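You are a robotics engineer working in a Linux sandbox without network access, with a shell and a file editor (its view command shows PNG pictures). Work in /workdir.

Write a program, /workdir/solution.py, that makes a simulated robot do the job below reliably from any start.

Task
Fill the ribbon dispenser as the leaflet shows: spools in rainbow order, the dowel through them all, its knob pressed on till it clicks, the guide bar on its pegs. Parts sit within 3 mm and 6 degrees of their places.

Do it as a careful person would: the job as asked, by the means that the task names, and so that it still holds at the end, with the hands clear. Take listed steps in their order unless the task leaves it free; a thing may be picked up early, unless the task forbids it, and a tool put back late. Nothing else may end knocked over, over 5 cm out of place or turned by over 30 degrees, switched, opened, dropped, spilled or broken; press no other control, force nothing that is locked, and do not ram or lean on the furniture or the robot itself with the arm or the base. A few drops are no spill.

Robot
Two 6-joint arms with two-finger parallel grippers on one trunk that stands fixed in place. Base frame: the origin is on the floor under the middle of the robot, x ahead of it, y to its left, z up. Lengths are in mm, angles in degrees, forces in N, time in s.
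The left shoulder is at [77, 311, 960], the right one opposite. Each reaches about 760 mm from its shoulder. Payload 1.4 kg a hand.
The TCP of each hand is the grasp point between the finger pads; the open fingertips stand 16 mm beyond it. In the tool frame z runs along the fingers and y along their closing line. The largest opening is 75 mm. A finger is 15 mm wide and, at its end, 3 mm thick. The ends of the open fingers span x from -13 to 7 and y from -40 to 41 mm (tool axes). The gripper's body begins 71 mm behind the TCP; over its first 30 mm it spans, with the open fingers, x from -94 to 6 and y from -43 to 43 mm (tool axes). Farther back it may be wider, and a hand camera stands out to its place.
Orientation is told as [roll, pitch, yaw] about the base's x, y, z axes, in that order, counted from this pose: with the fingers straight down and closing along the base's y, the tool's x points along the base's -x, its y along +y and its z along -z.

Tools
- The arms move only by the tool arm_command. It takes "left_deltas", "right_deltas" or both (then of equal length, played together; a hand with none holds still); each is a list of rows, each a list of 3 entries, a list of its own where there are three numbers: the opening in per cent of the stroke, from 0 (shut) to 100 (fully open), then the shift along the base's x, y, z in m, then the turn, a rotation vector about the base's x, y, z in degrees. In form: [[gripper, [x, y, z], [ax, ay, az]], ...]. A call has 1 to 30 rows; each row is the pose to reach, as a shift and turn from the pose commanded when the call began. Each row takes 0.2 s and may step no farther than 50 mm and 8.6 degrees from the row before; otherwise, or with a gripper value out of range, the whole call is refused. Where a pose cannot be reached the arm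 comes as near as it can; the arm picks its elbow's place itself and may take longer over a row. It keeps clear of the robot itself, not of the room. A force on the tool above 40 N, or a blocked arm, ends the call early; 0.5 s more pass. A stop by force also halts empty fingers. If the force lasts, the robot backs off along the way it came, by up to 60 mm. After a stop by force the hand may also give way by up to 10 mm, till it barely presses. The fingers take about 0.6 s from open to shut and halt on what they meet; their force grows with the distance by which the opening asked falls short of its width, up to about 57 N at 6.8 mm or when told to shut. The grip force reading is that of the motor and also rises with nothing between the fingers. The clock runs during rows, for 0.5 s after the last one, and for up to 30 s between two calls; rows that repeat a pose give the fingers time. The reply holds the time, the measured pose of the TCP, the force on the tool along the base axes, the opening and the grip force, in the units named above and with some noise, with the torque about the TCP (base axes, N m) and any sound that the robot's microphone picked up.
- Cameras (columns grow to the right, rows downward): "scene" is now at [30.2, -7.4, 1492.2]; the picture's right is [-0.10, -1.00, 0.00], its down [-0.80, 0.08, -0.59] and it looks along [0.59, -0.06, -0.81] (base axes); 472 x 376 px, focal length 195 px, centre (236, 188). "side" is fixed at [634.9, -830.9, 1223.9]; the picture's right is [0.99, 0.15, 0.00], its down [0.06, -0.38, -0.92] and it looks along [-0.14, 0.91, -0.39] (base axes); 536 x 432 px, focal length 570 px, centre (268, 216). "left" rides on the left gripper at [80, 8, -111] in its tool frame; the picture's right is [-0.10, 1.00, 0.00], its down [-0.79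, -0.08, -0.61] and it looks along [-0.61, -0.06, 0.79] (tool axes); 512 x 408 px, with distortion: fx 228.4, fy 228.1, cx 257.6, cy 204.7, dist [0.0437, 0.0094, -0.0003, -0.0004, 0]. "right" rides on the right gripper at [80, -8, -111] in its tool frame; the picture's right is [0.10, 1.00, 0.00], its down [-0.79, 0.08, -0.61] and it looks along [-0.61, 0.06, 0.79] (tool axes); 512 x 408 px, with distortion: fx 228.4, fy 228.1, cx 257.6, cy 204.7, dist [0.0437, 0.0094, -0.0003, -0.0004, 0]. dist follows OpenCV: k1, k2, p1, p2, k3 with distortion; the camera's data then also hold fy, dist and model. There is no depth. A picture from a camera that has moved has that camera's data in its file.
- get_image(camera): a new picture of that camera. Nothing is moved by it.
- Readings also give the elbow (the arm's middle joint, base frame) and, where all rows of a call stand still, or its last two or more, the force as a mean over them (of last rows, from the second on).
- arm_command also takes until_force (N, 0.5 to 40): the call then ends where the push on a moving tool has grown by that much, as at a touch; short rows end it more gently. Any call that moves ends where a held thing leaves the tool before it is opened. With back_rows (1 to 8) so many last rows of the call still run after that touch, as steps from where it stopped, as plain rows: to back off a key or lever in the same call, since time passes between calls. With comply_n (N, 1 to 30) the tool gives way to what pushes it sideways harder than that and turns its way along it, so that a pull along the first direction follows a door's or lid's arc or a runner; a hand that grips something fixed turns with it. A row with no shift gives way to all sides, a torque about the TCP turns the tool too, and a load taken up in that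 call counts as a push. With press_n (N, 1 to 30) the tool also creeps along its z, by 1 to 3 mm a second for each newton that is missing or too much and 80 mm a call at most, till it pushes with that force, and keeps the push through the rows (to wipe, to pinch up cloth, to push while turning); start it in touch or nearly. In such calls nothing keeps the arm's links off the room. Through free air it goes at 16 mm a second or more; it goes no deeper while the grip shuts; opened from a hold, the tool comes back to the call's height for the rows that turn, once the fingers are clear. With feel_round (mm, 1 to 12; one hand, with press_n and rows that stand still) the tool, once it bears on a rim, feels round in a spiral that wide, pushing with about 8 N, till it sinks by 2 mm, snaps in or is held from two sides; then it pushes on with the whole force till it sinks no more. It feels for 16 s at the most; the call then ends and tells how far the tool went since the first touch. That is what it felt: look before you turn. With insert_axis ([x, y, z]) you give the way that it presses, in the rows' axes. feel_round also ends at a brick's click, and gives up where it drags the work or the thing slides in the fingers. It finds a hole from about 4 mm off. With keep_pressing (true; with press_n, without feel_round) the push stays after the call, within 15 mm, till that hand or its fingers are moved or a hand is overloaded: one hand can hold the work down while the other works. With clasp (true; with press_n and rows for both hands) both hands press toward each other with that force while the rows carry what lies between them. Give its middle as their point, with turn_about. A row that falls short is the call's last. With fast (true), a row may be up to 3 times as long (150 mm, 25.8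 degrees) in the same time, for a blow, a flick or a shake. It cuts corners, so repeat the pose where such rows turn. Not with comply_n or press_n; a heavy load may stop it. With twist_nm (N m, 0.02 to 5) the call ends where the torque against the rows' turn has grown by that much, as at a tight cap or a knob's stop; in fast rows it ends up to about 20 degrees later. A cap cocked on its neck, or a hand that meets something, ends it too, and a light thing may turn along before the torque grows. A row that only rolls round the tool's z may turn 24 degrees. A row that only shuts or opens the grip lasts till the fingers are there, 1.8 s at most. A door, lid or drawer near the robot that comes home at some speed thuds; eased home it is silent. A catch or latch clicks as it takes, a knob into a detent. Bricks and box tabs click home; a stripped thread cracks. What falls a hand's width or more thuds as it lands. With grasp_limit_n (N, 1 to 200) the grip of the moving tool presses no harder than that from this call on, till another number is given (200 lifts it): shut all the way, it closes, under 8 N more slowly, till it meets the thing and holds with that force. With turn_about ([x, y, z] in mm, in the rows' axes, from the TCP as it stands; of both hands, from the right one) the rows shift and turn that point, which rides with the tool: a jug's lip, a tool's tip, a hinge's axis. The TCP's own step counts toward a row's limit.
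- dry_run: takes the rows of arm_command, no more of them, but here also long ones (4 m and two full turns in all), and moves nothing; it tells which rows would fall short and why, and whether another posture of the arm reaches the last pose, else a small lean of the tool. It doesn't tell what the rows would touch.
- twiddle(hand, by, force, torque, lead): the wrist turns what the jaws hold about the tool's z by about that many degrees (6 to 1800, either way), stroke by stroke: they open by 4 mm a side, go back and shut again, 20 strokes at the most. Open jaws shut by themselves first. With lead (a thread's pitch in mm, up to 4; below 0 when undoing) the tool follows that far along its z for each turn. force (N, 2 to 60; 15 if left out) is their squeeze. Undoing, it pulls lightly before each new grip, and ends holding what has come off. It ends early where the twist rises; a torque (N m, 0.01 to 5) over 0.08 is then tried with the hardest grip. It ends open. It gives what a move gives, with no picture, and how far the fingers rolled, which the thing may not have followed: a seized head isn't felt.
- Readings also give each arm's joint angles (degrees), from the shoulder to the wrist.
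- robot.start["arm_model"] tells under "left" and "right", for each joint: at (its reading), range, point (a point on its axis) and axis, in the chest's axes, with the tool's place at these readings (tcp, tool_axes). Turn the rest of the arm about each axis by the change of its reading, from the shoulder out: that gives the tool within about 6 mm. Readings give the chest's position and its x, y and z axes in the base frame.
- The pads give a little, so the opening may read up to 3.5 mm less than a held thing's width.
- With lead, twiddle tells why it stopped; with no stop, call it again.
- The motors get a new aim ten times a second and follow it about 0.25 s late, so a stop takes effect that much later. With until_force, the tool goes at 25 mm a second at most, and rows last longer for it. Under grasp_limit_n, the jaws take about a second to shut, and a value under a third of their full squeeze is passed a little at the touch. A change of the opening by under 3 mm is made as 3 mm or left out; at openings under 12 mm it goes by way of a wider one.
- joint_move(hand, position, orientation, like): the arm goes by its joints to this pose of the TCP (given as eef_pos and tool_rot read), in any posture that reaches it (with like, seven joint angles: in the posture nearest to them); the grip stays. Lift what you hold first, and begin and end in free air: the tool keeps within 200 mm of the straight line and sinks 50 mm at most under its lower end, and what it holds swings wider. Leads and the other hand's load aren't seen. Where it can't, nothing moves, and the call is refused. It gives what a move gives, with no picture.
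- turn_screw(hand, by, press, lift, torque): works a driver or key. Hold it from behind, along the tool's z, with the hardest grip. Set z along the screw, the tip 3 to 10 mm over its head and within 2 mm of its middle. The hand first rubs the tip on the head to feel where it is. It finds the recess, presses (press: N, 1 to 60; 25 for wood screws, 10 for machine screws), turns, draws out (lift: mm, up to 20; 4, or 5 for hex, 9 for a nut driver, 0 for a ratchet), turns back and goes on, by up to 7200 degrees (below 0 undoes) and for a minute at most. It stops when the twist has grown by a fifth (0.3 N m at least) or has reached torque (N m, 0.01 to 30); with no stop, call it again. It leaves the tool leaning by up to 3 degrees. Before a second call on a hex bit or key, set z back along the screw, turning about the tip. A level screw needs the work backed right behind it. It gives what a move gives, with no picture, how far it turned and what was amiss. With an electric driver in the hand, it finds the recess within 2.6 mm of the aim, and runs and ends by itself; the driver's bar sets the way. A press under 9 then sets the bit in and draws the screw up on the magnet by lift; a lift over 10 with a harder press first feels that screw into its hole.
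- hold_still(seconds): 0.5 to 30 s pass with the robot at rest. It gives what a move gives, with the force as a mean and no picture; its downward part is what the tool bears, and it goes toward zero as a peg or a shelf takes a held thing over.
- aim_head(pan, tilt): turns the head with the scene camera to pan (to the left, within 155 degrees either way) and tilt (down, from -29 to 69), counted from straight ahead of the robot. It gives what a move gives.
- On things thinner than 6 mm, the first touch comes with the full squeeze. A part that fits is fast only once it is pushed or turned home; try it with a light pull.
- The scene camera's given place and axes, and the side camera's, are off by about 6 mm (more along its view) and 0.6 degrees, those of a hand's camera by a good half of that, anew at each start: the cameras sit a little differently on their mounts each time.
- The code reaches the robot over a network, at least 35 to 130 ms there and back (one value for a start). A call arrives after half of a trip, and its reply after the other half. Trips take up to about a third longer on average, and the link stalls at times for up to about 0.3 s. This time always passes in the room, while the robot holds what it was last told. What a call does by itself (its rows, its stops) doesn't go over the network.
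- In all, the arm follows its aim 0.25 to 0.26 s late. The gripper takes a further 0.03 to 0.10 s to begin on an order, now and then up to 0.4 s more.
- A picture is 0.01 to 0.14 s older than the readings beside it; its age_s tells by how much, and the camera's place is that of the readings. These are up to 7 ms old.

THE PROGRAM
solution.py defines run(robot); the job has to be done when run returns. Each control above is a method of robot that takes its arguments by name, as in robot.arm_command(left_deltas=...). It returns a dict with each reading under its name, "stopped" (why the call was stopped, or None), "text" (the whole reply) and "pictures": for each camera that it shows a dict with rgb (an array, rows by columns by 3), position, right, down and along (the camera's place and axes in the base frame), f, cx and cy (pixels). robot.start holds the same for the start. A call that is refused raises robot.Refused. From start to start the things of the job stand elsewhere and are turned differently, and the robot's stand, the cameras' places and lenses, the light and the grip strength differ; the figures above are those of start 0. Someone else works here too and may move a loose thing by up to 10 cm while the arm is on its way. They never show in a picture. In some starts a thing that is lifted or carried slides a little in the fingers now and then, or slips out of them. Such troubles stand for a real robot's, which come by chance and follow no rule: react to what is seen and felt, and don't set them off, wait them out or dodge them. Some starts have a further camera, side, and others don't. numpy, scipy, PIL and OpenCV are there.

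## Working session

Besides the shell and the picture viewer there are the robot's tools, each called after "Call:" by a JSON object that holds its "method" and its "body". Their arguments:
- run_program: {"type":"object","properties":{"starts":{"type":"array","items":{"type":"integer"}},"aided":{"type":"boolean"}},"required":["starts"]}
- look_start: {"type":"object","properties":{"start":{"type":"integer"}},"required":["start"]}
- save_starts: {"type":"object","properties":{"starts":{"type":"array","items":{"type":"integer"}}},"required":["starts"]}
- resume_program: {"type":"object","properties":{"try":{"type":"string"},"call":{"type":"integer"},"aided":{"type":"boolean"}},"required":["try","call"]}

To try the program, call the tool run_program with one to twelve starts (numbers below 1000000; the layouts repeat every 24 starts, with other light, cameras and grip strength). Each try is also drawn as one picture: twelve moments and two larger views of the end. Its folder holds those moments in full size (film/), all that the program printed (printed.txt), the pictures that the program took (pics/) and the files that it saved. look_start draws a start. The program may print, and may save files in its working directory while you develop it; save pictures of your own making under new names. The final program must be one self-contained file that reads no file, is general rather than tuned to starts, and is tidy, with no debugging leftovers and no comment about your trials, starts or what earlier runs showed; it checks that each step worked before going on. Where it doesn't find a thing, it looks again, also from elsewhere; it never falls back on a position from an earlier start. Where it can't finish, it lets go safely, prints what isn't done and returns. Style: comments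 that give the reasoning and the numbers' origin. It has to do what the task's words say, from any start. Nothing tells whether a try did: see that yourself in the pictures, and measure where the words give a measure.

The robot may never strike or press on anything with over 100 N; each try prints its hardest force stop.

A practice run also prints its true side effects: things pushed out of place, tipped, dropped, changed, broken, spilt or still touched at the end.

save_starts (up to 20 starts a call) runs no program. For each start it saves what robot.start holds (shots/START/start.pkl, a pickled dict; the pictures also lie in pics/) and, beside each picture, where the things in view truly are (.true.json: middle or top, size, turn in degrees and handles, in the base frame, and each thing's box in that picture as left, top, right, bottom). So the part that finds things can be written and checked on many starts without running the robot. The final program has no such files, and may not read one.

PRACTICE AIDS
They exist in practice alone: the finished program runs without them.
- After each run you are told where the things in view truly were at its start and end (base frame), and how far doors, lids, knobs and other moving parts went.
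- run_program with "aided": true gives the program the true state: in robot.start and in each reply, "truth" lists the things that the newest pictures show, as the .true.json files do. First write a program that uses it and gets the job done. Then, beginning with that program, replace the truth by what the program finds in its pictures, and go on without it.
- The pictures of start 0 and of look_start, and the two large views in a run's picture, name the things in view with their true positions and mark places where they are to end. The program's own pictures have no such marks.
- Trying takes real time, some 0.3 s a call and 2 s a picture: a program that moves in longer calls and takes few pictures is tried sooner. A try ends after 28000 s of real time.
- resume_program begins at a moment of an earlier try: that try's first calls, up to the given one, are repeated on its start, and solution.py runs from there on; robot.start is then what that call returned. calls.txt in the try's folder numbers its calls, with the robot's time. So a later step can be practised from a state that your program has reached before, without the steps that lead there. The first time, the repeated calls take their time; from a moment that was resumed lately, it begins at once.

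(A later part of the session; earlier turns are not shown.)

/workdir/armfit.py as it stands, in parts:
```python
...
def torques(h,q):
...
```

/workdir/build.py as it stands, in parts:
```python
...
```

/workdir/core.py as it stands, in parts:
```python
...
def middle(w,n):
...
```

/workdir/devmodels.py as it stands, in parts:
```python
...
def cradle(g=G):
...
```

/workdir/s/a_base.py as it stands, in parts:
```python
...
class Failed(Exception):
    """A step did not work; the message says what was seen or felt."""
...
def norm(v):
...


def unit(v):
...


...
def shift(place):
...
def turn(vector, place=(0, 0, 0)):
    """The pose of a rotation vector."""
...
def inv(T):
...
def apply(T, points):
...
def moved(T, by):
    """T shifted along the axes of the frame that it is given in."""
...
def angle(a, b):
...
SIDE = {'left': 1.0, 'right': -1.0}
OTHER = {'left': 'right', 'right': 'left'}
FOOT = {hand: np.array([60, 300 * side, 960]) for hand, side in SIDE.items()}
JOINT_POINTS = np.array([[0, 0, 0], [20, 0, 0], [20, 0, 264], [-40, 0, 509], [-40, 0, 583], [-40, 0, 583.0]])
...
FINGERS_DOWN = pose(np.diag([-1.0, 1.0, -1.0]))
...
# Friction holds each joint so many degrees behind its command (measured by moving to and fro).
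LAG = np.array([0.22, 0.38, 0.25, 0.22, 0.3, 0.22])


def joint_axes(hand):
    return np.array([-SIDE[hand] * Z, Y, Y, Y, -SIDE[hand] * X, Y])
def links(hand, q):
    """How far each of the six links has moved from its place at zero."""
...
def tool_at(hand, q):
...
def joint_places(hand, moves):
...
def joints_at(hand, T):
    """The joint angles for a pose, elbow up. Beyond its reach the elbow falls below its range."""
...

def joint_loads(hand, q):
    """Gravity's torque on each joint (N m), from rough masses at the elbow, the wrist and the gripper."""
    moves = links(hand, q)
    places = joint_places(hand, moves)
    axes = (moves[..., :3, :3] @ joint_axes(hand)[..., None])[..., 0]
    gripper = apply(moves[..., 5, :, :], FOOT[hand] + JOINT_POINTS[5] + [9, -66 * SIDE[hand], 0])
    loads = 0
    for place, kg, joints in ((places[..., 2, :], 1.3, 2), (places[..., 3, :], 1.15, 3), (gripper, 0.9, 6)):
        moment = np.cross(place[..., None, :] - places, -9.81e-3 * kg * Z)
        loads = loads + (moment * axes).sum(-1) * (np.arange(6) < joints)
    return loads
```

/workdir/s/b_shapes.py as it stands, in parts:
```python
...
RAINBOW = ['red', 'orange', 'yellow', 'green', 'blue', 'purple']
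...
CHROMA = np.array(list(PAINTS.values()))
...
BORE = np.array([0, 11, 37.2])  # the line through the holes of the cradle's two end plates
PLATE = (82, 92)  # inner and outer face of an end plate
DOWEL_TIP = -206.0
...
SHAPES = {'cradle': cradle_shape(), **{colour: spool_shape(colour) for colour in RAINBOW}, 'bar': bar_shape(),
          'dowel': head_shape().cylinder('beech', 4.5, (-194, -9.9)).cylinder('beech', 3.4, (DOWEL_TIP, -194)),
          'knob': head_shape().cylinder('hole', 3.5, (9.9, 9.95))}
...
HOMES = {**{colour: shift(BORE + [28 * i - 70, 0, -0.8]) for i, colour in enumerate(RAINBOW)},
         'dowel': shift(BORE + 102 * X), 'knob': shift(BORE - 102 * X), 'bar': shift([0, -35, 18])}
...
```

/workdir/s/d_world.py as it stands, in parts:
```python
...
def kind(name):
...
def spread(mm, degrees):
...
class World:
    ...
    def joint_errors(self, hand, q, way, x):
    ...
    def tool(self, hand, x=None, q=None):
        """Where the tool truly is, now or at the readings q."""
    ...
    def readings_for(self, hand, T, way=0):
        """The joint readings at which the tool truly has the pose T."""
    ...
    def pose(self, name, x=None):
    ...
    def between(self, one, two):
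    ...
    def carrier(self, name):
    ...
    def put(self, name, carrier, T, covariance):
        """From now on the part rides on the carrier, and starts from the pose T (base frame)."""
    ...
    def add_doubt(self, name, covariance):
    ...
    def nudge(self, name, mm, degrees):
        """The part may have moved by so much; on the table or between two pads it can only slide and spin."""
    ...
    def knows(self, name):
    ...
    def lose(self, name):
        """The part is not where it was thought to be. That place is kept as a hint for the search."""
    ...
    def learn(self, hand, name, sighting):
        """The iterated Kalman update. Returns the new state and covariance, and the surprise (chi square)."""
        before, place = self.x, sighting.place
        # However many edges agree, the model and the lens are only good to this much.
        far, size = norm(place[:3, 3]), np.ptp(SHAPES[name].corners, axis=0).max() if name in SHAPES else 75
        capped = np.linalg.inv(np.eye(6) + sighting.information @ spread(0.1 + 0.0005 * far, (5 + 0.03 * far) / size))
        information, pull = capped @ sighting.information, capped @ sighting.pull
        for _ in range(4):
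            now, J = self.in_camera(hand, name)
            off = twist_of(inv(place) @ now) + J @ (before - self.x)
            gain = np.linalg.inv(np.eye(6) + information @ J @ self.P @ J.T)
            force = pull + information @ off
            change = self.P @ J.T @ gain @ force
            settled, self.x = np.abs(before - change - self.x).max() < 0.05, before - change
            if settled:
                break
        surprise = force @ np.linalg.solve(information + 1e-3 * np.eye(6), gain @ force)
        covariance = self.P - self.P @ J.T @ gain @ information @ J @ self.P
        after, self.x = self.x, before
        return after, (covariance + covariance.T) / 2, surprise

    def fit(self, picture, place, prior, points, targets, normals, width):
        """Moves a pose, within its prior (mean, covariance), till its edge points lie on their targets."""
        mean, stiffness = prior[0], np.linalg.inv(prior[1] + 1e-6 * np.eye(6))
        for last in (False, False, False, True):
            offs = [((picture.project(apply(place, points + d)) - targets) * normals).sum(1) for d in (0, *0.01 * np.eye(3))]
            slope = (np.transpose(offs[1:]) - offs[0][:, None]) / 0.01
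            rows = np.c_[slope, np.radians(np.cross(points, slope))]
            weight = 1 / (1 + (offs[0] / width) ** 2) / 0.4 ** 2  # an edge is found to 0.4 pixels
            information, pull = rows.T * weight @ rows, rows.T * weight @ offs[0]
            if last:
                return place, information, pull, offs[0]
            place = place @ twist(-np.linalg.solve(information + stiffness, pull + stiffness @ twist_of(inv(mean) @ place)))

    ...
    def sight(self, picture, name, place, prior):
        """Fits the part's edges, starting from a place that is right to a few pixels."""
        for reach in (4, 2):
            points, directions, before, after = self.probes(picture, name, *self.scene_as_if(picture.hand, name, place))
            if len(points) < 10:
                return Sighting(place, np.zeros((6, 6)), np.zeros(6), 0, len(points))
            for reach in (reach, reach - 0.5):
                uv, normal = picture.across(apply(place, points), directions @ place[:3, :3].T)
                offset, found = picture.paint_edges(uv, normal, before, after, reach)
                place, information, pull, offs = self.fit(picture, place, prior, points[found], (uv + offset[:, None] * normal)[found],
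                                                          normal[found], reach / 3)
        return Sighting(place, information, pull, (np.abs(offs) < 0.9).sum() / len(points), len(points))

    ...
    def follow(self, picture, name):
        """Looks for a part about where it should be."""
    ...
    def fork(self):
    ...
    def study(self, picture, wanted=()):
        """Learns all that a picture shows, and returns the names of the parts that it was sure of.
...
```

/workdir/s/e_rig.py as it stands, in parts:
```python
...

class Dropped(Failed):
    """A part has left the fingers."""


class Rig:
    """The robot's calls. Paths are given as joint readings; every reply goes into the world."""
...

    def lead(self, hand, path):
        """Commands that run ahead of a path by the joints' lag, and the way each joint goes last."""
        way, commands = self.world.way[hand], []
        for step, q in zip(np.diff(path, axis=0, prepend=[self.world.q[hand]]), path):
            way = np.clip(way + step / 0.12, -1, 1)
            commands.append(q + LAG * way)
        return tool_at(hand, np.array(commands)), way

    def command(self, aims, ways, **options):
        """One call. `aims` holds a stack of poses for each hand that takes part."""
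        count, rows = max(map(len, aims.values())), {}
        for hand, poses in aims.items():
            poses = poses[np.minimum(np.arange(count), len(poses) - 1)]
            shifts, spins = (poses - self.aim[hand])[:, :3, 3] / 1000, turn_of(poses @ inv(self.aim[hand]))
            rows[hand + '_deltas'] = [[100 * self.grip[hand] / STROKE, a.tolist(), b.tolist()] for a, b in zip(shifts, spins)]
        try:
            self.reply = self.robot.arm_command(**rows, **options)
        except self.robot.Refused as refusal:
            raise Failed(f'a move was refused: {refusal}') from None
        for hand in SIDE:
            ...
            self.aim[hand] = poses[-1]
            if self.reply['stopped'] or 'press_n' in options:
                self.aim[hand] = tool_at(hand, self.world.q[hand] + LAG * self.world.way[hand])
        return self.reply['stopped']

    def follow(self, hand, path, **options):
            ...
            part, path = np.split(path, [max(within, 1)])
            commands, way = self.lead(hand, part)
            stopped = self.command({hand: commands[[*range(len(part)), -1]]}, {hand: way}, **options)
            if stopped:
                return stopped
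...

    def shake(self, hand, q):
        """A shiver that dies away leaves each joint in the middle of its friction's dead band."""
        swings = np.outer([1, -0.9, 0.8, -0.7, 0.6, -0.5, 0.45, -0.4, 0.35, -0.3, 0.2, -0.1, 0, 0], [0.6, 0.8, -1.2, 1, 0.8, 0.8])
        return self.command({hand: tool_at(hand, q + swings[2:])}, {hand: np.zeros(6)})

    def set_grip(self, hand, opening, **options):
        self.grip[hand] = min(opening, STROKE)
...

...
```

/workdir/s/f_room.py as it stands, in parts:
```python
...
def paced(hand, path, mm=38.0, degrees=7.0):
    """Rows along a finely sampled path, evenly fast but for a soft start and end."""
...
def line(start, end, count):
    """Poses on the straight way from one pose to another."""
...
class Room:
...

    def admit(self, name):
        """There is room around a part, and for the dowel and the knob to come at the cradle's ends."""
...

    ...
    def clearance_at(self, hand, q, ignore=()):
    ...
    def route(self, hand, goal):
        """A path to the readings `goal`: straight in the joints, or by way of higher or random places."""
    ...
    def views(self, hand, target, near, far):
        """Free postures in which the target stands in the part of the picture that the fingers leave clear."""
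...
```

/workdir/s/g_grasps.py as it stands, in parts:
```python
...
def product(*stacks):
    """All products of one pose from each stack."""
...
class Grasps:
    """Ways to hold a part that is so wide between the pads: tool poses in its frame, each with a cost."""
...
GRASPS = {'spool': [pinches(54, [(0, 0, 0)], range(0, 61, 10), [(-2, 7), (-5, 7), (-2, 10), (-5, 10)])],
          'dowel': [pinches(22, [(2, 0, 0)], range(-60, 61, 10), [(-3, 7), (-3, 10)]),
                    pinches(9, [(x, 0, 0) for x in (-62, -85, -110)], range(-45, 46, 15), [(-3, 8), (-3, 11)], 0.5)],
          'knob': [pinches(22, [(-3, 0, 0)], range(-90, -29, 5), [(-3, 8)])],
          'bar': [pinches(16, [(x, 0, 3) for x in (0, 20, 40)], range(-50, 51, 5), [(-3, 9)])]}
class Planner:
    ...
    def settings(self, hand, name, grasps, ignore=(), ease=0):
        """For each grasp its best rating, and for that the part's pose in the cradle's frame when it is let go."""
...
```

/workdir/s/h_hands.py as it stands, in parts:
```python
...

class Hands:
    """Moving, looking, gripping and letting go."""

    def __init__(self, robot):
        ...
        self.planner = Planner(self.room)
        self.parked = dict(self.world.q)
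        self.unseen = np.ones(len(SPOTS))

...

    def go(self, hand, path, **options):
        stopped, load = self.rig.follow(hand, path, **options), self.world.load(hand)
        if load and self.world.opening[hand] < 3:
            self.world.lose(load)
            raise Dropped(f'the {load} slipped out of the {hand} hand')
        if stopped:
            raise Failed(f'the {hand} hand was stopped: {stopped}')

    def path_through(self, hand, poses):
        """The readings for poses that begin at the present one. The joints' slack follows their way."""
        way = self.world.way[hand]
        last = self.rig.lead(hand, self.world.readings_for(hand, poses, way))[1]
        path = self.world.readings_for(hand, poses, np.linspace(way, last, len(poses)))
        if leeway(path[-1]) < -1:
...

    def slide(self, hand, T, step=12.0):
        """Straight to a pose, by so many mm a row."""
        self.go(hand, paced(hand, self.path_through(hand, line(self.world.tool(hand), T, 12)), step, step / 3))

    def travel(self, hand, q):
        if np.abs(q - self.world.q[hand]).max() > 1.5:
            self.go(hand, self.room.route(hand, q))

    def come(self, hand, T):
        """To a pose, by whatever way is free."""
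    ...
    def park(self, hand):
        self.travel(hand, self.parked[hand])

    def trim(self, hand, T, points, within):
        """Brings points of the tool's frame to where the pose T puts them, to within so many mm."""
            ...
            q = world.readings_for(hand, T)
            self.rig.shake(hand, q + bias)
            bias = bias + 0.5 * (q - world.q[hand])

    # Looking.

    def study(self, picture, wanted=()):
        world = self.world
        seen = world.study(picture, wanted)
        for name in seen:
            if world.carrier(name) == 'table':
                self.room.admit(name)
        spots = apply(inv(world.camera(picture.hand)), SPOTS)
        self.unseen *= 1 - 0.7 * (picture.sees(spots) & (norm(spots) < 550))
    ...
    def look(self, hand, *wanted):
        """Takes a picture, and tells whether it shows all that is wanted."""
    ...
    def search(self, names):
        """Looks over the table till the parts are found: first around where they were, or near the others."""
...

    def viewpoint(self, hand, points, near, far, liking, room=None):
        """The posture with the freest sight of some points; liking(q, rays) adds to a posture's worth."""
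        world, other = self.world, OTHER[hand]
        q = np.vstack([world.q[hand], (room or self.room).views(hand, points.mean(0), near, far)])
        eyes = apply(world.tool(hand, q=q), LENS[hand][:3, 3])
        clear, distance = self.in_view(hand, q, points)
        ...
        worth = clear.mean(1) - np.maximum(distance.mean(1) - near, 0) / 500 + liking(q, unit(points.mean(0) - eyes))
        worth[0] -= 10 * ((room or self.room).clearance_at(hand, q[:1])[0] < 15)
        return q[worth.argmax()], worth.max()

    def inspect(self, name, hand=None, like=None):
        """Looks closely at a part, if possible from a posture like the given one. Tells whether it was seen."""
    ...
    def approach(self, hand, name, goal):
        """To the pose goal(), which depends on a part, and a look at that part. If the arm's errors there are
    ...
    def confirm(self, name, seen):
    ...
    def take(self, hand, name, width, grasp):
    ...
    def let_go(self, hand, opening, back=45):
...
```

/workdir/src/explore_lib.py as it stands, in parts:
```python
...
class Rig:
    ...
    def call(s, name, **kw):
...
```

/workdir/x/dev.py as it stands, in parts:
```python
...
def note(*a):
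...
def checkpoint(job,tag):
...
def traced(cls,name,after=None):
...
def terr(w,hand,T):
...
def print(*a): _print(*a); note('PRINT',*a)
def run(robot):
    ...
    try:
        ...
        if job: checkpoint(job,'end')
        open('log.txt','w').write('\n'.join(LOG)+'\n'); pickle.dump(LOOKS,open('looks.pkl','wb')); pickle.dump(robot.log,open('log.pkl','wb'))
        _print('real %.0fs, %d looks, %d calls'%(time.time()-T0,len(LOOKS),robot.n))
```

View /workdir/pics/g.png

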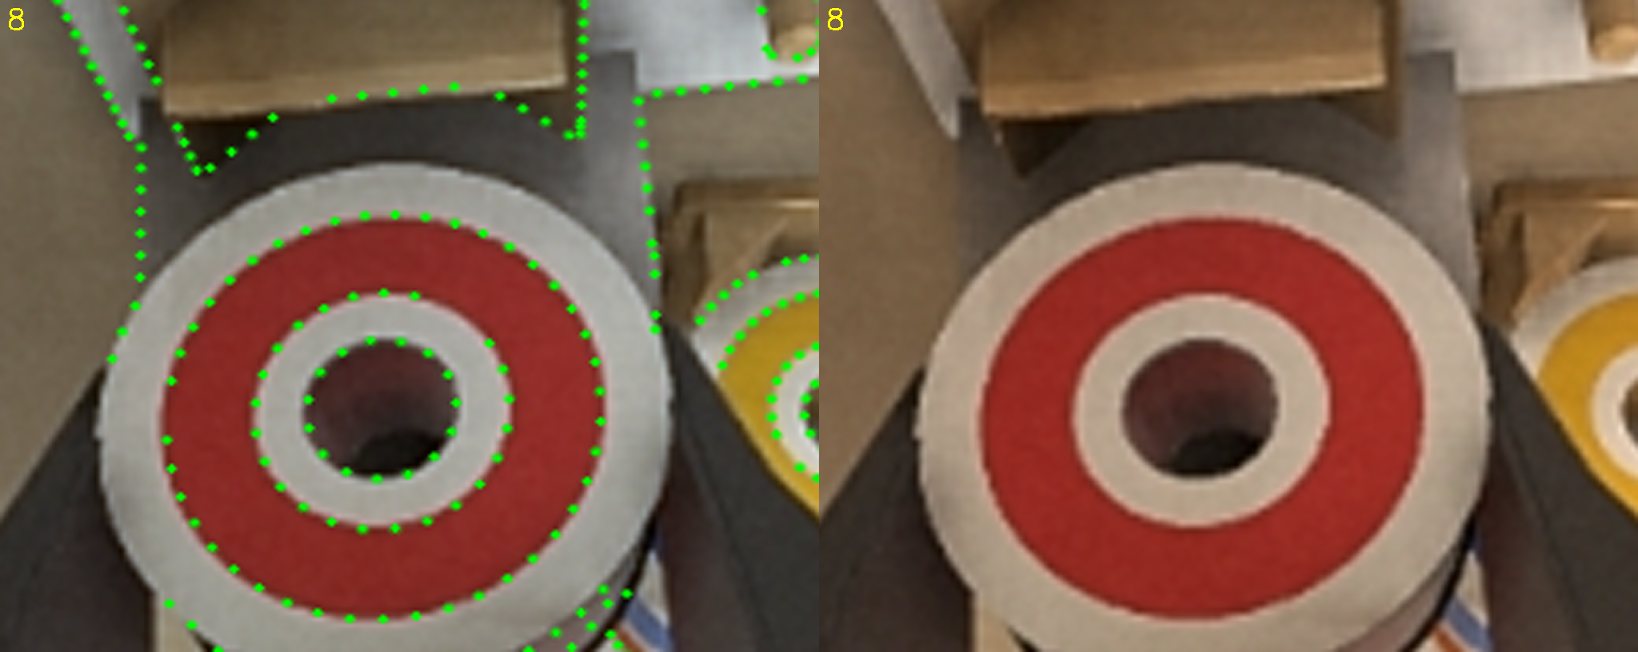

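```bash
cd /workdir && python3 - <<'E'
def sub(f,*pairs):
    s=open(f).read()
    for a,b in pairs:
        assert s.count(a)==1,(f,a,s.count(a)); s=s.replace(a,b)
    open(f,'w').write(s)
sub('s/a_base.py',
('''LAG = np.array([0.22, 0.38, 0.25, 0.22, 0.3, 0.22])
''','''LAG = np.array([0.22, 0.38, 0.25, 0.22, 0.3, 0.22])
# A joint's torque for each degree that it is held off its command (N m), from the readings under a push.
STIFFNESS = np.radians([80, 80, 80, 10, 10, 10])
'''),
('''def joint_loads(hand, q):
    """Gravity's torque on each joint (N m), from rough masses at the elbow, the wrist and the gripper."""
    moves = links(hand, q)
    places = joint_places(hand, moves)
    axes = (moves[..., :3, :3] @ joint_axes(hand)[..., None])[..., 0]
    gripper = apply(moves[..., 5, :, :], FOOT[hand] + JOINT_POINTS[5] + [9, -66 * SIDE[hand], 0])
    loads = 0
    for place, kg, joints in ((places[..., 2, :], 1.3, 2), (places[..., 3, :], 1.15, 3), (gripper, 0.9, 6)):
        moment = np.cross(place[..., None, :] - places, -9.81e-3 * kg * Z)
        loads = loads + (moment * axes).sum(-1) * (np.arange(6) < joints)
    return loads
''','''def torques(hand, moves, point, force):
    """The torque on each joint (N m) of a force at a point."""
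    axes = (moves[..., :3, :3] @ joint_axes(hand)[..., None])[..., 0]
    return (np.cross(point[..., None, :] - joint_places(hand, moves), force / 1000) * axes).sum(-1)


def joint_loads(hand, q):
    """Gravity's torque on each joint, from rough masses at the elbow, the wrist and the gripper."""
    moves = links(hand, q)
    places = joint_places(hand, moves)
    gripper = apply(moves[..., 5, :, :], FOOT[hand] + JOINT_POINTS[5] + [9, -66 * SIDE[hand], 0])
    return sum(torques(hand, moves, place, -9.81 * kg * Z) * (np.arange(6) < joints)
               for place, kg, joints in ((places[..., 2, :], 1.3, 2), (places[..., 3, :], 1.15, 3), (gripper, 0.9, 6)))
'''))
sub('s/d_world.py',
('''    def fit(self, picture, place, prior, points, targets, normals, width):
        """Moves a pose, within its prior (mean, covariance), till its edge points lie on their targets."""
''','''    def fit(self, picture, place, prior, points, targets, normals, width, bleed):
        """Moves a pose, within its prior (mean, covariance), till its edge points lie on their targets.
        The stronger paint bleeds into the weaker by up to some 0.2 pixels; `bleed` holds that way's sign."""
'''),
('''            information, pull = rows.T * weight @ rows, rows.T * weight @ offs[0]
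''','''            weighted = rows.T * weight - np.outer(rows.T @ (weight * bleed), weight * bleed) / (weight.sum() + 1 / 0.2 ** 2)
            information, pull = weighted @ rows, weighted @ offs[0]
'''),
('''                place, information, pull, offs = self.fit(picture, place, prior, points[found], (uv + offset[:, None] * normal)[found],
                                                          normal[found], reach / 3)
        return''','''                bleed = np.sign(norm(CHROMA[before]) - norm(CHROMA[after]))
                place, information, pull, offs = self.fit(picture, place, prior, points[found], (uv + offset[:, None] * normal)[found],
                                                          normal[found], reach / 3, bleed[found])
        return'''),
('''                                                      normal[found], reach / 3)
        if''','''                                                      normal[found], reach / 3, 0)
        if'''),
('''        capped = np.linalg.inv(np.eye(6) + sighting.information @ spread(0.1 + 0.0005 * far, (5 + 0.03 * far) / size))
''','''        floor, ray = spread(0.1 + 0.0005 * far, (5 + 0.03 * far) / size), np.r_[unit(inv(place)[:3, 3]), 0, 0, 0]
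        capped = np.linalg.inv(np.eye(6) + sighting.information @ (floor + np.outer(ray, ray) * (0.2 * far / size) ** 2))
'''))
sub('s/e_rig.py',
('''class Dropped(Failed):
    """A part has left the fingers."""
''','''# Each kind of part's weight (N), from how far it pulls the arm down, and its centre of mass.
WEIGHTS = {'spool': (0.25, (0, 0, 0)), 'dowel': (0.15, (-60, 0, 0)), 'knob': (0.07, (0, 0, 0)), 'bar': (0.3, (0, 0, 0))}
'''),
('''    def lead(self, hand, path):
        """Commands that run ahead of a path by the joints' lag, and the way each joint goes last."""
        way, commands = self.world.way[hand], []
        for step, q in zip(np.diff(path, axis=0, prepend=[self.world.q[hand]]), path):
            way = np.clip(way + step / 0.12, -1, 1)
            commands.append(q + LAG * way)
        return tool_at(hand, np.array(commands)), way
''','''    def effort(self, hand, q, point, force):
        """How far the joints' commands have to lie beyond q for a force at a point of the tool's frame."""
        true = q + self.world.joint_errors(hand, q, 0, self.world.x)
        return torques(hand, links(hand, true), apply(tool_at(hand, true), point), force) / STIFFNESS

    def bearing(self, hand, q):
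        """The commands that hold the joints at q against the weight of the load."""
        name = self.world.load(hand)
        if not name:
            return q
        weight, centre = WEIGHTS[kind(name)]
        return q + self.effort(hand, q, apply(self.world.between(hand, name), centre), weight * Z)

    def ways(self, hand, path):
        """Which way each joint goes at each row; a turn back by less than a quarter degree counts in part."""
        steps = np.diff(path, axis=0, prepend=[self.world.q[hand]]) / 0.12
        return np.array(list(itertools.accumulate(steps, lambda way, step: np.clip(way + step, -1, 1), initial=self.world.way[hand]))[1:])
'''),
('''        """One call. `aims` holds a stack of poses for each hand that takes part."""
        count, rows = max(map(len, aims.values())), {}
''','''        """One call. For each hand that takes part: a stack of poses, and the way its joints go last."""
        count, rows = max(map(len, aims.values())), {}
'''),
('''            if self.reply['stopped'] or 'press_n' in options:
''','''            if self.reply['stopped']:
'''),
('''            commands, way = self.lead(hand, part)
            stopped = self.command({hand: commands[[*range(len(part)), -1]]}, {hand: way}, **options)
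''','''            ways = self.ways(hand, part)
            commands = tool_at(hand, self.bearing(hand, part) + LAG * ways)
            stopped = self.command({hand: commands[[*range(len(part)), -1]]}, {hand: ways[-1]}, **options)
'''),
('''tool_at(hand, q + swings[2:])''','''tool_at(hand, self.bearing(hand, q) + swings[2:])'''),
('''    def set_grip(self''','''    def relax(self, hand):
        """Takes the command back to where the arm is, so that it presses no more."""
        start = joints_at(hand, self.aim[hand])
        path = paced(hand, np.linspace(start, self.bearing(hand, self.world.q[hand]), 20), 25, 4)
        self.command({hand: tool_at(hand, path)}, {hand: np.zeros(6)})

    def set_grip(self'''))
sub('s/f_room.py',
('''    def admit(self, name):''','''    def supposing(self, hand, q):
        """This room with an arm in another posture."""
        room = copy.copy(self)
        room.world = self.world.fork()
        room.world.q[hand] = q
        return room

    def admit(self, name):'''))
sub('s/h_hands.py',
('''

class Hands:''','''# An idle hand waits in front of its own shoulder, well above the table.
PARKED = {hand: joints_at(hand, moved(FINGERS_DOWN, [230, 335 * side, 1020])) for hand, side in SIDE.items()}


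class Hands:'''),
("        self.parked = dict(self.world.q)\n",""),("self.parked[hand]","PARKED[hand]"),
('''    def go(self, hand, path, **options):
        stopped, load = self.rig.follow(hand, path, **options), self.world.load(hand)
        if load and self.world.opening[hand] < 3:
            self.world.lose(load)
            raise Dropped(f'the {load} slipped out of the {hand} hand')
        if stopped:
            raise Failed(f'the {hand} hand was stopped: {stopped}')
''','''    def go(self, hand, path, give=7.0):
        """Follows a path, and returns by how many mm the hand fell short. The arm yields some 5 mm for
        each newton, so falling short by more than `give` means that it has met something."""
        world = self.world
        stopped, load = self.rig.follow(hand, path), world.load(hand)
        if load and world.opening[hand] < 3:
            world.lose(load)
            raise Failed(f'the {load} slipped out of the {hand} hand')
        short = norm((tool_at(hand, path[-1]) - tool_at(hand, world.q[hand]))[:3, 3])
        if stopped or short > give:
            self.rig.relax(hand)
            raise Failed(f'the {hand} hand was held up {short:.0f} mm short' + f' ({stopped})' * bool(stopped))
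        return short
'''),
("        last = self.rig.lead(hand, self.world.readings_for(hand, poses, way))[1]\n","        last = self.rig.ways(hand, self.world.readings_for(hand, poses, way))[-1]\n"),
('''    def slide(self, hand, T, step=12.0):
        """Straight to a pose, by so many mm a row."""
        self.go(hand, paced(hand, self.path_through(hand, line(self.world.tool(hand), T, 12)), step, step / 3))
''','''    def slide(self, hand, T, step=12.0, give=7.0):
        """Straight to a pose, by so many mm a row."""
        return self.go(hand, paced(hand, self.path_through(hand, line(self.world.tool(hand), T, 12)), step, step / 3), give)
'''),
("            self.go(hand, self.room.route(hand, q))","            self.go(hand, self.room.route(hand, q), 12)"),
('''            self.rig.shake(hand, q + bias)
            bias = bias + 0.5 * (q - world.q[hand])
''','''            self.rig.shake(hand, q + bias)
            bias = np.clip(bias + 0.5 * (q - world.q[hand]), -0.3, 0.3)

    def wiggle(self, hand, T, swing):
        """Pushes on to the pose T while it swings to and fro in changing directions, so that an edge
        that has caught is led across the hole's middle. swing(a, b) is a motion in the base frame."""
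        sizes = np.array([1, -1, 1, -1, 1, -1, 0.9, -0.8, 0.7, -0.6, 0.4, -0.2])
        ways = np.radians(np.arange(len(sizes)) // 2 * 65 + self.world.random.uniform(0, 360))
        swings = [swing(size * np.cos(way), size * np.sin(way)) for size, way in zip(sizes, ways)]
        poses = np.repeat(swings + [np.eye(4)], 2, 0) @ line(self.world.tool(hand), T, 8)[np.minimum(np.arange(26) + 1, 7)]
        return self.go(hand, self.world.readings_for(hand, poses), 15)
'''),
('''    def viewpoint(self, hand, points, near, far, liking, room=None):
        """The posture with the freest sight of some points; liking(q, rays) adds to a posture's worth."""
        world, other = self.world, OTHER[hand]
        q = np.vstack([world.q[hand], (room or self.room).views(hand, points.mean(0), near, far)])
''','''    def viewpoint(self, hand, points, near, far, liking, busy=()):
        """The posture with the freest sight of some points, and its worth, to which liking(q, rays) adds.
        It keeps clear of the other arm's coming postures, `busy`."""
        world, other = self.world, OTHER[hand]
        q = np.vstack([world.q[hand], self.room.views(hand, points.mean(0), near, far)])
'''),
('''        worth[0] -= 10 * ((room or self.room).clearance_at(hand, q[:1])[0] < 15)
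''','''        for room in [self.room] + [self.room.supposing(other, posture) for posture in busy]:
            worth -= 0.2 * np.maximum(20 - room.clearance_at(hand, q), 0)
'''))
E
cat > s/i_job.py <<'E'
# ------------------------------------------------------------------------------------------ job

class Job(Hands):
    """The leaflet's steps."""

    def off_home(self, name):
        """How many mm and degrees a part is from its place in the cradle."""
        place = inv(HOMES[name]) @ self.world.between('cradle', name)
        tilt = angle(place[:3, 0] * (1 if name in ('dowel', 'knob') else np.sign(place[0, 0])), X)
        return norm(place[:3, 3]), max(tilt, angle(place[:3, 2], Z) if name == 'bar' else 0)

    def in_place(self, name):
        """A spool that isn't down in its slot lies on a divider, which is 19 mm higher."""
        if not self.world.knows(name) or self.world.carrier(name) != 'cradle':
            return False
        return (np.array(self.off_home(name)) < ((6, 9) if name in RAINBOW else (2.5, 4))).all()

    def fetch(self, name, hands=tuple(SIDE)):
        """Takes a part in a grasp with which it can also be put in."""
        options = []
        for hand, grasps in itertools.product(hands, GRASPS[kind(name)]):
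            takings, poses = self.planner.takings(hand, name, grasps, [OTHER[hand]])
            if takings.max() > -np.inf:
                ratings = np.minimum(takings, self.planner.settings(hand, name, grasps, [OTHER[hand]])[0]) - grasps.costs
                options.append((ratings.max(), hand, grasps.width, poses[ratings.argmax()]))
        rating, hand, width, grasp = max(options, key=lambda option: option[0], default=(-np.inf, None, None, None))
        if rating == -np.inf:
            raise Failed(f'no grasp for the {name}')
        self.park(OTHER[hand])
        self.take(hand, name, width, grasp)

    def seat_for(self, hand, name):
        """The best of the part's like poses in the cradle, for the way in which it is held."""
        held = Grasps(round(self.world.opening[hand] + 1.2), self.world.between(name, hand)[None], 0)
        ratings, seats = self.planner.settings(hand, name, held, [OTHER[hand]], ease=2)
        if ratings[0] == -np.inf:
            raise Failed(f'the {name} can not be put in as it is held')
        return seats[0]

    def carrying(self, hand, place):
        """The tool's pose that brings its load to a pose in the cradle's frame."""
        return self.world.pose('cradle') @ place @ self.world.between(self.world.load(hand), hand)

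    def lay_spool(self, hand, name):
        world, seat = self.world, self.seat_for(hand, name)
        # On the way down it keeps to the middle between the end plate and its neighbours.
        slot = seat[0, 3]
        walls = [-PLATE[0] - 11.1, PLATE[0] + 11.1] + [HOMES[spool][0, 3] for spool in RAINBOW if self.in_place(spool)]
        aside = sum(min([34] + [side * (wall - slot) for wall in walls if side * (wall - slot) > 0]) * side for side in (-1, 1)) / 2

        def goal(x=aside, z=BORE[2] + 64):
            return self.carrying(hand, moved(seat, [x, 0, z - seat[2, 3]]))

        self.approach(hand, 'cradle', goal)
        seat = self.seat_for(hand, name)
        try:
            self.slide(hand, goal(aside, BORE[2] + 25))
            self.look(hand, 'cradle', name)
            if abs(aside) > 1:
                self.slide(hand, goal(0, BORE[2] + 24))
            self.slide(hand, goal(0, seat[2, 3]), 8)
        except Failed:
            if world.load(hand):
                self.slide(hand, goal())
            raise
        width = world.opening[hand]
        world.put(name, 'cradle', moved(world.pose(name), (HOMES[name] - world.between('cradle', name))[2, 3] * Z), spread(2, 4))
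        world.nudge('cradle', 1, 0.5)
        self.let_go(hand, width + 7)
        self.confirm(name, self.look(hand, name))
        if self.in_place(name):
            world.put(name, 'cradle', world.pose('cradle') @ HOMES[name], spread([0.6, 0.3, 0.3], 1.5))

    def watch(self, eye, name, point, points, busy):
        """The idle hand looks at a fit. It looks across the direction in which a point of the part is least sure."""
        world = self.world
        doubt = world.doubt(lambda x: inv(world.pose('cradle', x)) @ world.pose(name, x) @ shift(point))
        spreads, axes = np.linalg.eigh(doubt[1:, 1:])
        axis, weight = world.pose('cradle')[:3, 1:3] @ axes[:, 1], min(np.sqrt(spreads[1]), 1.5)
        q = self.viewpoint(eye, points, 150, 330, lambda q, rays: -weight * (rays @ axis) ** 2 - np.minimum(norm(q - world.q[eye]) / 100, 0.15), busy)[0]
        self.travel(eye, q)
        return self.look(eye, 'cradle', name)

    def fit(self, name):
        world = self.world
        for _ in range(6):
            try:
                if self.in_place(name):
                    return True
                for part in ('cradle', name):
                    if world.misses[part] == 1 and not self.inspect(part):
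                        world.lose(part)
                    self.search([part])
                if world.carrier(name) not in SIDE:
                    self.fetch(name)
                {'spool': self.lay_spool}[kind(name)](world.carrier(name), name)
            except Failed as why:
                print(f'{name}: {why}')
        return self.in_place(name)

    def begin(self):
        for picture in list(self.rig.pictures.values()):
            self.study(picture)
        self.search(list(SHAPES))


E
cat >> x/dev.py <<'E'
MOVES=[]; _command=Rig.command
def command(s,aims,ways,**k):
    r=_command(s,aims,ways,**k); w=s.world
    for h in ways:
        MOVES.append(dict(n=STATE['robot'].n,hand=h,cmd=joints_at(h,aims[h][-1]),rows=len(aims[h]),way=ways[h],q=w.q[h].copy(),load=w.load(h),held=w.between(h,w.load(h)) if w.load(h) else None,path=joints_at(h,aims[h])))
    return r
Rig.command=command
traced(Job,'wiggle',lambda s,r,hand,T,*a,**k: terr(s.world,hand,T))
E
sed -i "s/pickle.dump(robot.log,open('log.pkl','wb'))/pickle.dump(robot.log,open('log.pkl','wb')); pickle.dump(MOVES,open('moves.pkl','wb'))/" x/dev.py
cat > x/dowel.py <<'E'
def experiment(job,robot):
    w=job.world
    for n in RAINBOW: w.put(n,'cradle',w.pose('cradle')@HOMES[n],spread([.6,.3,.3],1.5))
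    job.fetch('dowel'); hand=w.carrier('dowel'); eye=OTHER[hand]; job.look(hand,'dowel')
    seat=job.seat_for(hand,'dowel'); TIP=np.array([DOWEL_TIP,0,0])
    def goal(out,up=0): return job.carrying(hand,moved(seat,[out,0,up]))
    def state(tag):
        D=w.between('cradle','dowel'); d=w.doubt(lambda x: inv(w.pose('cradle',x))@w.pose('dowel',x)@shift(TIP))
        note('STATE',tag,'out %.1f'%(D[0,3]-102),'head',(D[:3,3]-BORE)[1:].round(1),'tip',(apply(D,TIP)-BORE)[1:].round(1),'sd',np.sqrt(np.diag(d)).round(2),'cradle',w.pose('cradle')[:2,3].round(1),robot.truth.get('cradle',{}).get('centre'))
        return D[0,3]-102
    def watch():
        D=w.pose('dowel'); out=w.between('cradle','dowel')[0,3]-102
        pts=apply(D,[[-max(min(out+2,204),14)*t,0,0] for t in (1,0.8,0.5,0.1)])
        job.watch(eye,'dowel',TIP,pts,[w.readings_for(hand,goal(o)) for o in (out,max(out-80,0))])
    job.come(hand,goal(230,30)); job.look(hand,'dowel'); state('a'); watch(); state('a')
    job.slide(hand,goal(210)); job.look(hand,'dowel'); state('b'); watch(); state('b'); watch(); state('b')
    job.slide(hand,goal(201),5); state('c')
    pts=apply(w.between(hand,'dowel'),[TIP,TIP/3])
    job.trim(hand,goal(201),pts,0.8); state('trim'); watch(); state('trim'); checkpoint(job,'before')
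    for out in (190,176,130,80,28,16,0):
        for k in range(3):
            before=w.between('cradle','dowel')[0,3]-102
            if k==0: job.slide(hand,goal(out),4 if before-out<20 else 8,25)
            else:
                C=w.pose('cradle'); piv=C@shift(BORE+87*X)
                job.wiggle(hand,goal(before-5),(lambda a,b: shift(C[:3,:3]@[0,4*a,4*b])) if before>100 else (lambda a,b: piv@turn([0,1.5*a,1.5*b])@inv(piv)))
            state('moved')
            w.add_doubt('cradle',spread([3,1,0],[0,0,0.5])); w.nudge('dowel',0.3,0.5); watch(); now=state('seen %d'%out)
            if now<out+3 or (k and now<before-2.5): break
        else: return
    checkpoint(job,'in')
E
python3 build.py x/dowel.py runs/010_start0/cp_purple.pkl; tail -3 runs/010_start0/calls.txt | cut -c1-200
```

```text
resume at call 156
1758 lines
154 348.2 s arm_command
155 349.9 s arm_command
156 350.0 s get_image
```

Call:
{"method": "resume_program", "body": {"try": "010_start0", "call": 156, "aided": true}}

```text
start 0: the program ran to its end; ended at 497 s after 59 calls; force stops 0; side effects: rd rod is still touched; picture: runs/011_start0/film.png
truly, at the start (base frame, mm): dispenser cradle middle [554.0, 48.0, 773.0], turned -107.0 degrees; red satin spool middle [529.0, -202.0, 774.0], turned -166.0 degrees; orange satin spool middle [478.0, 309.0, 774.0], turned -180.0 degrees; yellow satin spool middle [478.0, 201.0, 774.0], turned 0.0 degrees; green satin spool middle [516.0, -150.0, 774.0], turned 13.0 degrees; blue satin spool middle [478.0, 255.0, 774.0], turned 180.0 degrees; purple satin spool middle [541.0, -255.0, 774.0], turned 13.0 degrees; spool dowel middle [710.0, -91.0, 759.0], turned -68.0 degrees; guide bar middle [456.0, 40.0, 750.0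], turned -76.0 degrees; end knob middle [599.0, 302.0, 750.0], turned 172.0 degrees; grooved post middle [577.0, -548.0, 814.0], turned -79.0 degrees; spool holder middle [478.0, 255.0, 749.0], turned -90.0 degrees; grooved post middle [629.0, -538.0, 814.0], turned -79.0 degrees; spool holder middle [529.0, -202.0, 749.0], turned -77.0 degrees; grooved post middle [680.0, -528.0, 814.0], turned -79.0 degrees; post stand middle [654.0, -533.0, 751.0], turned 11.0 degrees
truly, at the end (base frame, mm): dispenser cradle middle [551.0, 64.0, 773.0], turned -106.0 degrees; red satin spool middle [581.0, 128.0, 777.0], turned -16.0 degrees; orange satin spool middle [573.0, 101.0, 777.0], turned -16.0 degrees; yellow satin spool middle [565.0, 74.0, 777.0], turned -16.0 degrees; green satin spool middle [558.0, 48.0, 777.0], turned 164.0 degrees; blue satin spool middle [551.0, 21.0, 777.0], turned -16.0 degrees; purple satin spool middle [543.0, -7.0, 777.0], turned -16.0 degrees; spool dowel middle [558.0, 49.0, 777.0], turned -16.0 degrees; guide bar middle [456.0, 40.0, 750.0], turned -76.0 degrees; end knob middle [599.0, 302.0, 750.0], turned 172.0 degrees; spool holder middle [526.0, -203.0, 749.0], turned -76.0 degrees; dowel rest middle [710.0, -93.0, 751.0], turned -95.0 degrees; spool holder middle [477.0, 255.0, 749.0], turned -90.0 degrees; ribbon dispenser leaflet middle [862.0, 156.0, 873.0], turned -70.0 degrees
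real 647s, 20 looks, 215 calls
```

```bash
cd /workdir && cut -c1-190 runs/011_start0/log.txt; python3 v.py 011 2,3,5,7,8,9,10,12,19 3 1.25
```

```text
156     0s fetch dowel
156     0s park left
157   354s close_on right dowel 22
157   354s approach right dowel
159   358s look#0 r ('dowel',) bar 0.89/55, dow 0.79/76 !28 (0.7s)
160   360s slide r err [-1.3  0.4 -1. ] 0.1° F [-1.8  0.5 -0.7]
161   360s look#1 r ('dowel',) bar 0.66/62, dow 0.73/67 (0.4s)
162   362s slide r err [-0.4  0.2 -0.1] 0.2° F [-1.5 -1.1 -0.2]
163   363s set_grip r 0 -> 20.6
164   365s slide r err [ 0.5  1.8 -2.5] 0.2° F [ 0.1 -0.9 -0.6]
165   365s look#2 r ('dowel',) cra 0.84/19, bar 0.71/107, dow 0.76/38 (0.7s)
165   365s seat_for dowel held [-5.8 -0.2  9.6] axis [ 0.94  0.   -0.34] seat [102.  11.  37.]
167   369s look#3 r ('dowel',) cra 0.90/31, dow 0.88/40 (0.5s)
167   369s STATE a out 228.2 head [-1.8 27.2] tip [-2.8 27.8] sd [0.88 0.54 0.63] cradle [545.1  46.6] [551.0, 46.0, 773.0]
169   374s look#4 l ('cradle', 'dowel') dow 0.95/159 MISS cradle m:cradle1 (0.8s)
169   374s STATE a out 228.6 head [-1.9 27.4] tip [-3.1 28. ] sd [ 6.13 15.93  9.27] cradle [544.9  46.7] [551.0, 46.0, 773.0]
170   377s slide r err [-2.3 -0.  -0. ] 0.1° F [ 0.4 -0.5 -0.2]
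171   377s look#5 r ('dowel',) dow 0.72/43 m:cradle1 (1.7s)
171   377s STATE b out 210.4 head [-2.2 -0.2] tip [-2.   0.3] sd [ 6.19 13.91  8.04] cradle [544.9  46.7] [551.0, 46.0, 773.0]
174   385s look#6 l ('cradle', 'dowel') cra 0.91/119, ora 0.92/49, yel 0.73/59, gre 0.76/46, blu 0.94/63, pur 0.79/62, bar 0.95/55, dow 0.74/145 !34 (1.5s)
174   385s STATE b out 212.5 head [-3.7  3.5] tip [-4.2  4.7] sd [0.65 1.32 0.85] cradle [545.1  46.6] [551.0, 46.0, 773.0]
177   393s look#7 l ('cradle', 'dowel') cra 0.96/70, pur 1.00/42, bar 1.00/73, dow 0.73/107 !18 (0.6s)
177   393s STATE b out 212.7 head [-3.1  3. ] tip [-3.   3.1] sd [0.51 0.63 0.61] cradle [545.   46.8] [551.0, 46.0, 773.0]
178   396s slide r err [-0.6 -0.2  0.6] 0.1° F [-0.8 -0.7 -0.4]
178   396s STATE c out 201.4 head [-0.5  0.6] tip [-0.4  1. ] sd [0.59 0.7  0.86] cradle [545.   46.8] [551.0, 46.0, 773.0]
179   398s shake r dq [ 0.07 -0.21  0.26 -0.02  0.05  0.07] [-1.1  0.3  0.4]
180   402s shake r dq [ 0.03 -0.15 -0.11  0.33  0.06  0.03] [-0.3  0.1  1.4]
181   404s shake r dq [-0.04 -0.13  0.22 -0.14  0.03  0.1 ] [-0.5 -0.4  0.1]
182   407s shake r dq [-0.03 -0.14  0.37 -0.24 -0.01  0.15] [-1.1 -0.2 -0.4]
183   410s shake r dq [-0.02 -0.    0.14 -0.06  0.04 -0.  ] [-0.6 -0.3 -0.5]
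183   410s STATE trim out 201.1 head [ 0.1 -0.5] tip [-0.2 -0.7] sd [0.68 0.77 1.01] cradle [545.   46.8] [551.0, 46.0, 773.0]
186   417s look#8 l ('cradle', 'dowel') red 0.95/22, ora 0.86/29, yel 0.76/33, gre 0.81/26, blu 0.92/24, pur 0.84/19, bar 0.88/32, dow 0.83/127 MISS cradle (1.2s)
186   417s STATE trim out 202.3 head [-0.3 -1.7] tip [-0.4 -3.6] sd [0.42 0.45 0.4 ] cradle [545.5  46. ] [551.0, 46.0, 773.0]
186   417s CHECKPOINT before
187   420s slide r err [-0.8  0.7 -1.1] 0.3° F [-0.7 -0.2  1.6]
187   420s STATE moved out 189.5 head [-1.  -1.1] tip [-0.5 -1.3] sd [0.56 0.59 0.75] cradle [545.5  46. ] [551.0, 46.0, 773.0]
188   420s look#9 l ('cradle', 'dowel') red 0.84/25, ora 0.88/25, yel 0.83/29, gre 0.77/26, blu 0.92/25, pur 0.95/19, bar 0.86/36, dow 0.86/138 MISS cradle (1.3s)
188   420s STATE seen 190 out 190.4 head [-0.2 -1.5] tip [-0.5 -1.8] sd [1.56 1.2  0.73] cradle [546.3  46.3] [551.0, 46.0, 773.0]
189   424s slide r err [-1.1 -4.2 -0.6] 0.6° F [-2.3 -0.4  0.3]
189   424s STATE moved out 180.4 head [ 0.2 -0.7] tip [ 0.9 -2.6] sd [1.6  1.2  0.84] cradle [546.3  46.3] [553.0, 50.0, 773.0]
193   432s look#10 l ('cradle', 'dowel') cra 1.00/67, gre 0.90/30, blu 0.86/81, pur 0.93/72, bar 0.98/147, dow 0.68/134 (0.9s)
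193   432s STATE seen 176 out 184.6 head [-1.9 -0.4] tip [ 0.1 -1.9] sd [0.5  0.85 0.68] cradle [547.3  50.5] [553.0, 50.0, 773.0]
194   440s wiggle r err [-2.  1. -1.] 0.4°
194   440s STATE moved out 179.2 head [-2.2 -1. ] tip [-2.7  0.1] sd [0.61 0.89 0.97] cradle [547.3  50.5] [551.0, 50.0, 773.0]
197   445s look#11 l ('cradle', 'dowel') cra 0.56/90, gre 0.62/77, blu 0.76/91, pur 0.94/69, bar 0.68/85 !20, dow 0.71/120 (0.8s)
197   445s STATE seen 176 out 178.5 head [ 2.5 -1.8] tip [-0.6  0.3] sd [0.59 0.7  0.45] cradle [545.7  50.5] [551.0, 50.0, 773.0]
198   448s slide r err [ 0.7  0.3 -0. ] 0.3° F [-0.8  0.1  0.2]
198   448s STATE moved out 129.5 head [ 0.5 -0. ] tip [-0.4  0. ] sd [0.79 0.86 1.08] cradle [545.7  50.5] [551.0, 50.0, 773.0]
199   448s look#12 l ('cradle', 'dowel') cra 0.56/84, gre 0.64/74, blu 0.79/98, pur 0.92/72, bar 0.71/90 !18, dow 0.84/98 (0.9s)
199   448s STATE seen 130 out 129.5 head [ 1.2 -0.8] tip [-0.2  0.5] sd [0.61 0.86 0.5 ] cradle [545.3  50.8] [551.0, 50.0, 773.0]
200   452s slide r err [-0.5 -1.8  0. ] 0.3° F [-0.3 -0.4 -0.5]
200   452s STATE moved out 81.9 head [-0. -0.] tip [-0.1 -0.7] sd [0.77 0.96 1.04] cradle [545.3  50.8] [551.0, 50.0, 773.0]
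201   452s look#13 l ('cradle', 'dowel') cra 0.54/83, gre 0.63/73, blu 0.79/104, pur 0.89/73, bar 0.72/88 !17, dow 0.79/73 (1.0s)
201   452s STATE seen 80 out 82.3 head [ 0.  -0.5] tip [ 0.  -0.1] sd [0.52 0.95 0.58] cradle [545.  51.] [551.0, 50.0, 773.0]
202   456s slide r err [-0.9 -1.3  1. ] 0.4° F [-0.2 -1.  -0.3]
202   456s STATE moved out 29.5 head [-0.4  0.9] tip [-0.3 -0.1] sd [0.76 1.1  1.18] cradle [545.  51.] [551.0, 50.0, 773.0]
203   456s look#14 l ('cradle', 'dowel') cra 0.56/81, gre 0.69/71, blu 0.74/102, pur 0.90/73, bar 0.70/89 !15, dow 0.68/31 (1.0s)
203   456s STATE seen 28 out 29.9 head [0.  0.7] tip [-0.  -0.2] sd [0.42 1.09 0.79] cradle [544.6  51.2] [551.0, 50.0, 773.0]
204   459s slide r err [-1.1 -3.7  0.9] 0.7° F [-1.7 -1.2 -0.5]
204   459s STATE moved out 19.9 head [0.  0.8] tip [ 0.7 -1.6] sd [0.56 1.14 1.04] cradle [544.6  51.2] [551.0, 52.0, 773.0]
205   459s look#15 l ('cradle', 'dowel') cra 0.54/85, gre 0.64/70, blu 0.73/78, pur 0.92/71, bar 0.70/87, dow 0.58/26 (1.2s)
205   459s STATE seen 16 out 21.2 head [0.4 1. ] tip [ 0.9 -1. ] sd [0.38 1.12 0.87] cradle [544.8  52.7] [551.0, 52.0, 773.0]
206   467s wiggle r err [-0.9 -0.2 -0.1] 0.1°
206   467s STATE moved out 16.7 head [-0.8 -0.1] tip [-0.5 -0.1] sd [0.56 1.16 1.13] cradle [544.8  52.7] [550.0, 53.0, 773.0]
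208   474s look#16 l ('cradle', 'dowel') blu 0.74/39, pur 0.89/35, bar 0.93/30 !15, dow 0.70/20 MISS cradle (1.3s)
208   474s STATE seen 16 out 17.0 head [0.6 0.3] tip [ 2.5 -1. ] sd [0.57 1.52 1.58] cradle [542.9  53.7] [550.0, 53.0, 773.0]
209   478s slide r err [-1.3 -4.7  0.9] 0.9° F [ 0.9 -0.7  0.5]
209   478s STATE moved out 5.0 head [0.2 0.8] tip [ 2.1 -1.6] sd [0.79 1.62 1.84] cradle [542.9  53.7] [550.0, 56.0, 773.0]
210   478s look#17 l ('cradle', 'dowel') cra 0.68/28, blu 0.67/33, pur 0.95/37, bar 0.90/30 MISS dowel (1.0s)
210   478s STATE seen 0 out 8.2 head [0.1 1. ] tip [ 3.3 -1.6] sd [0.76 1.81 2.4 ] cradle [543.3  56.8] [550.0, 56.0, 773.0]
211   485s wiggle r err [-0.2 -1.4  0.7] 0.2°
211   485s STATE moved out 4.6 head [0.2 0.7] tip [-0.4  0.6] sd [0.81 1.83 2.45] cradle [543.3  56.8] [551.0, 60.0, 773.0]
212   485s look#18 l ('cradle', 'dowel') cra 0.71/24, blu 0.70/30, pur 0.90/30, bar 0.90/31 MISS dowel (0.9s)
212   485s STATE seen 0 out 8.2 head [-0.4  0.7] tip [1.8 0.6] sd [0.88 2.07 2.92] cradle [543.4  60.2] [551.0, 60.0, 773.0]
213   493s wiggle r err [-0.2 -0.6  0.4] 0.3°
213   493s STATE moved out 3.8 head [-0.   0.4] tip [ 0.1 -0.2] sd [0.91 2.1  2.97] cradle [543.4  60.2] [551.0, 64.0, 773.0]
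215   497s look#19 l ('cradle', 'dowel') cra 0.71/115, red 0.82/34, ora 0.78/45, yel 0.75/44, gre 0.84/61, blu 0.72/71, pur 0.78/51, bar 0.82/66, dow 0.53/15 (1.4s)
215   497s STATE seen 0 out 9.0 head [-0.2  0.1] tip [-0.9 -5. ] sd [ 0.63  6.17 10.17] cradle [545.4  64.5] [551.0, 64.0, 773.0]
215   497s CHECKPOINT end
```

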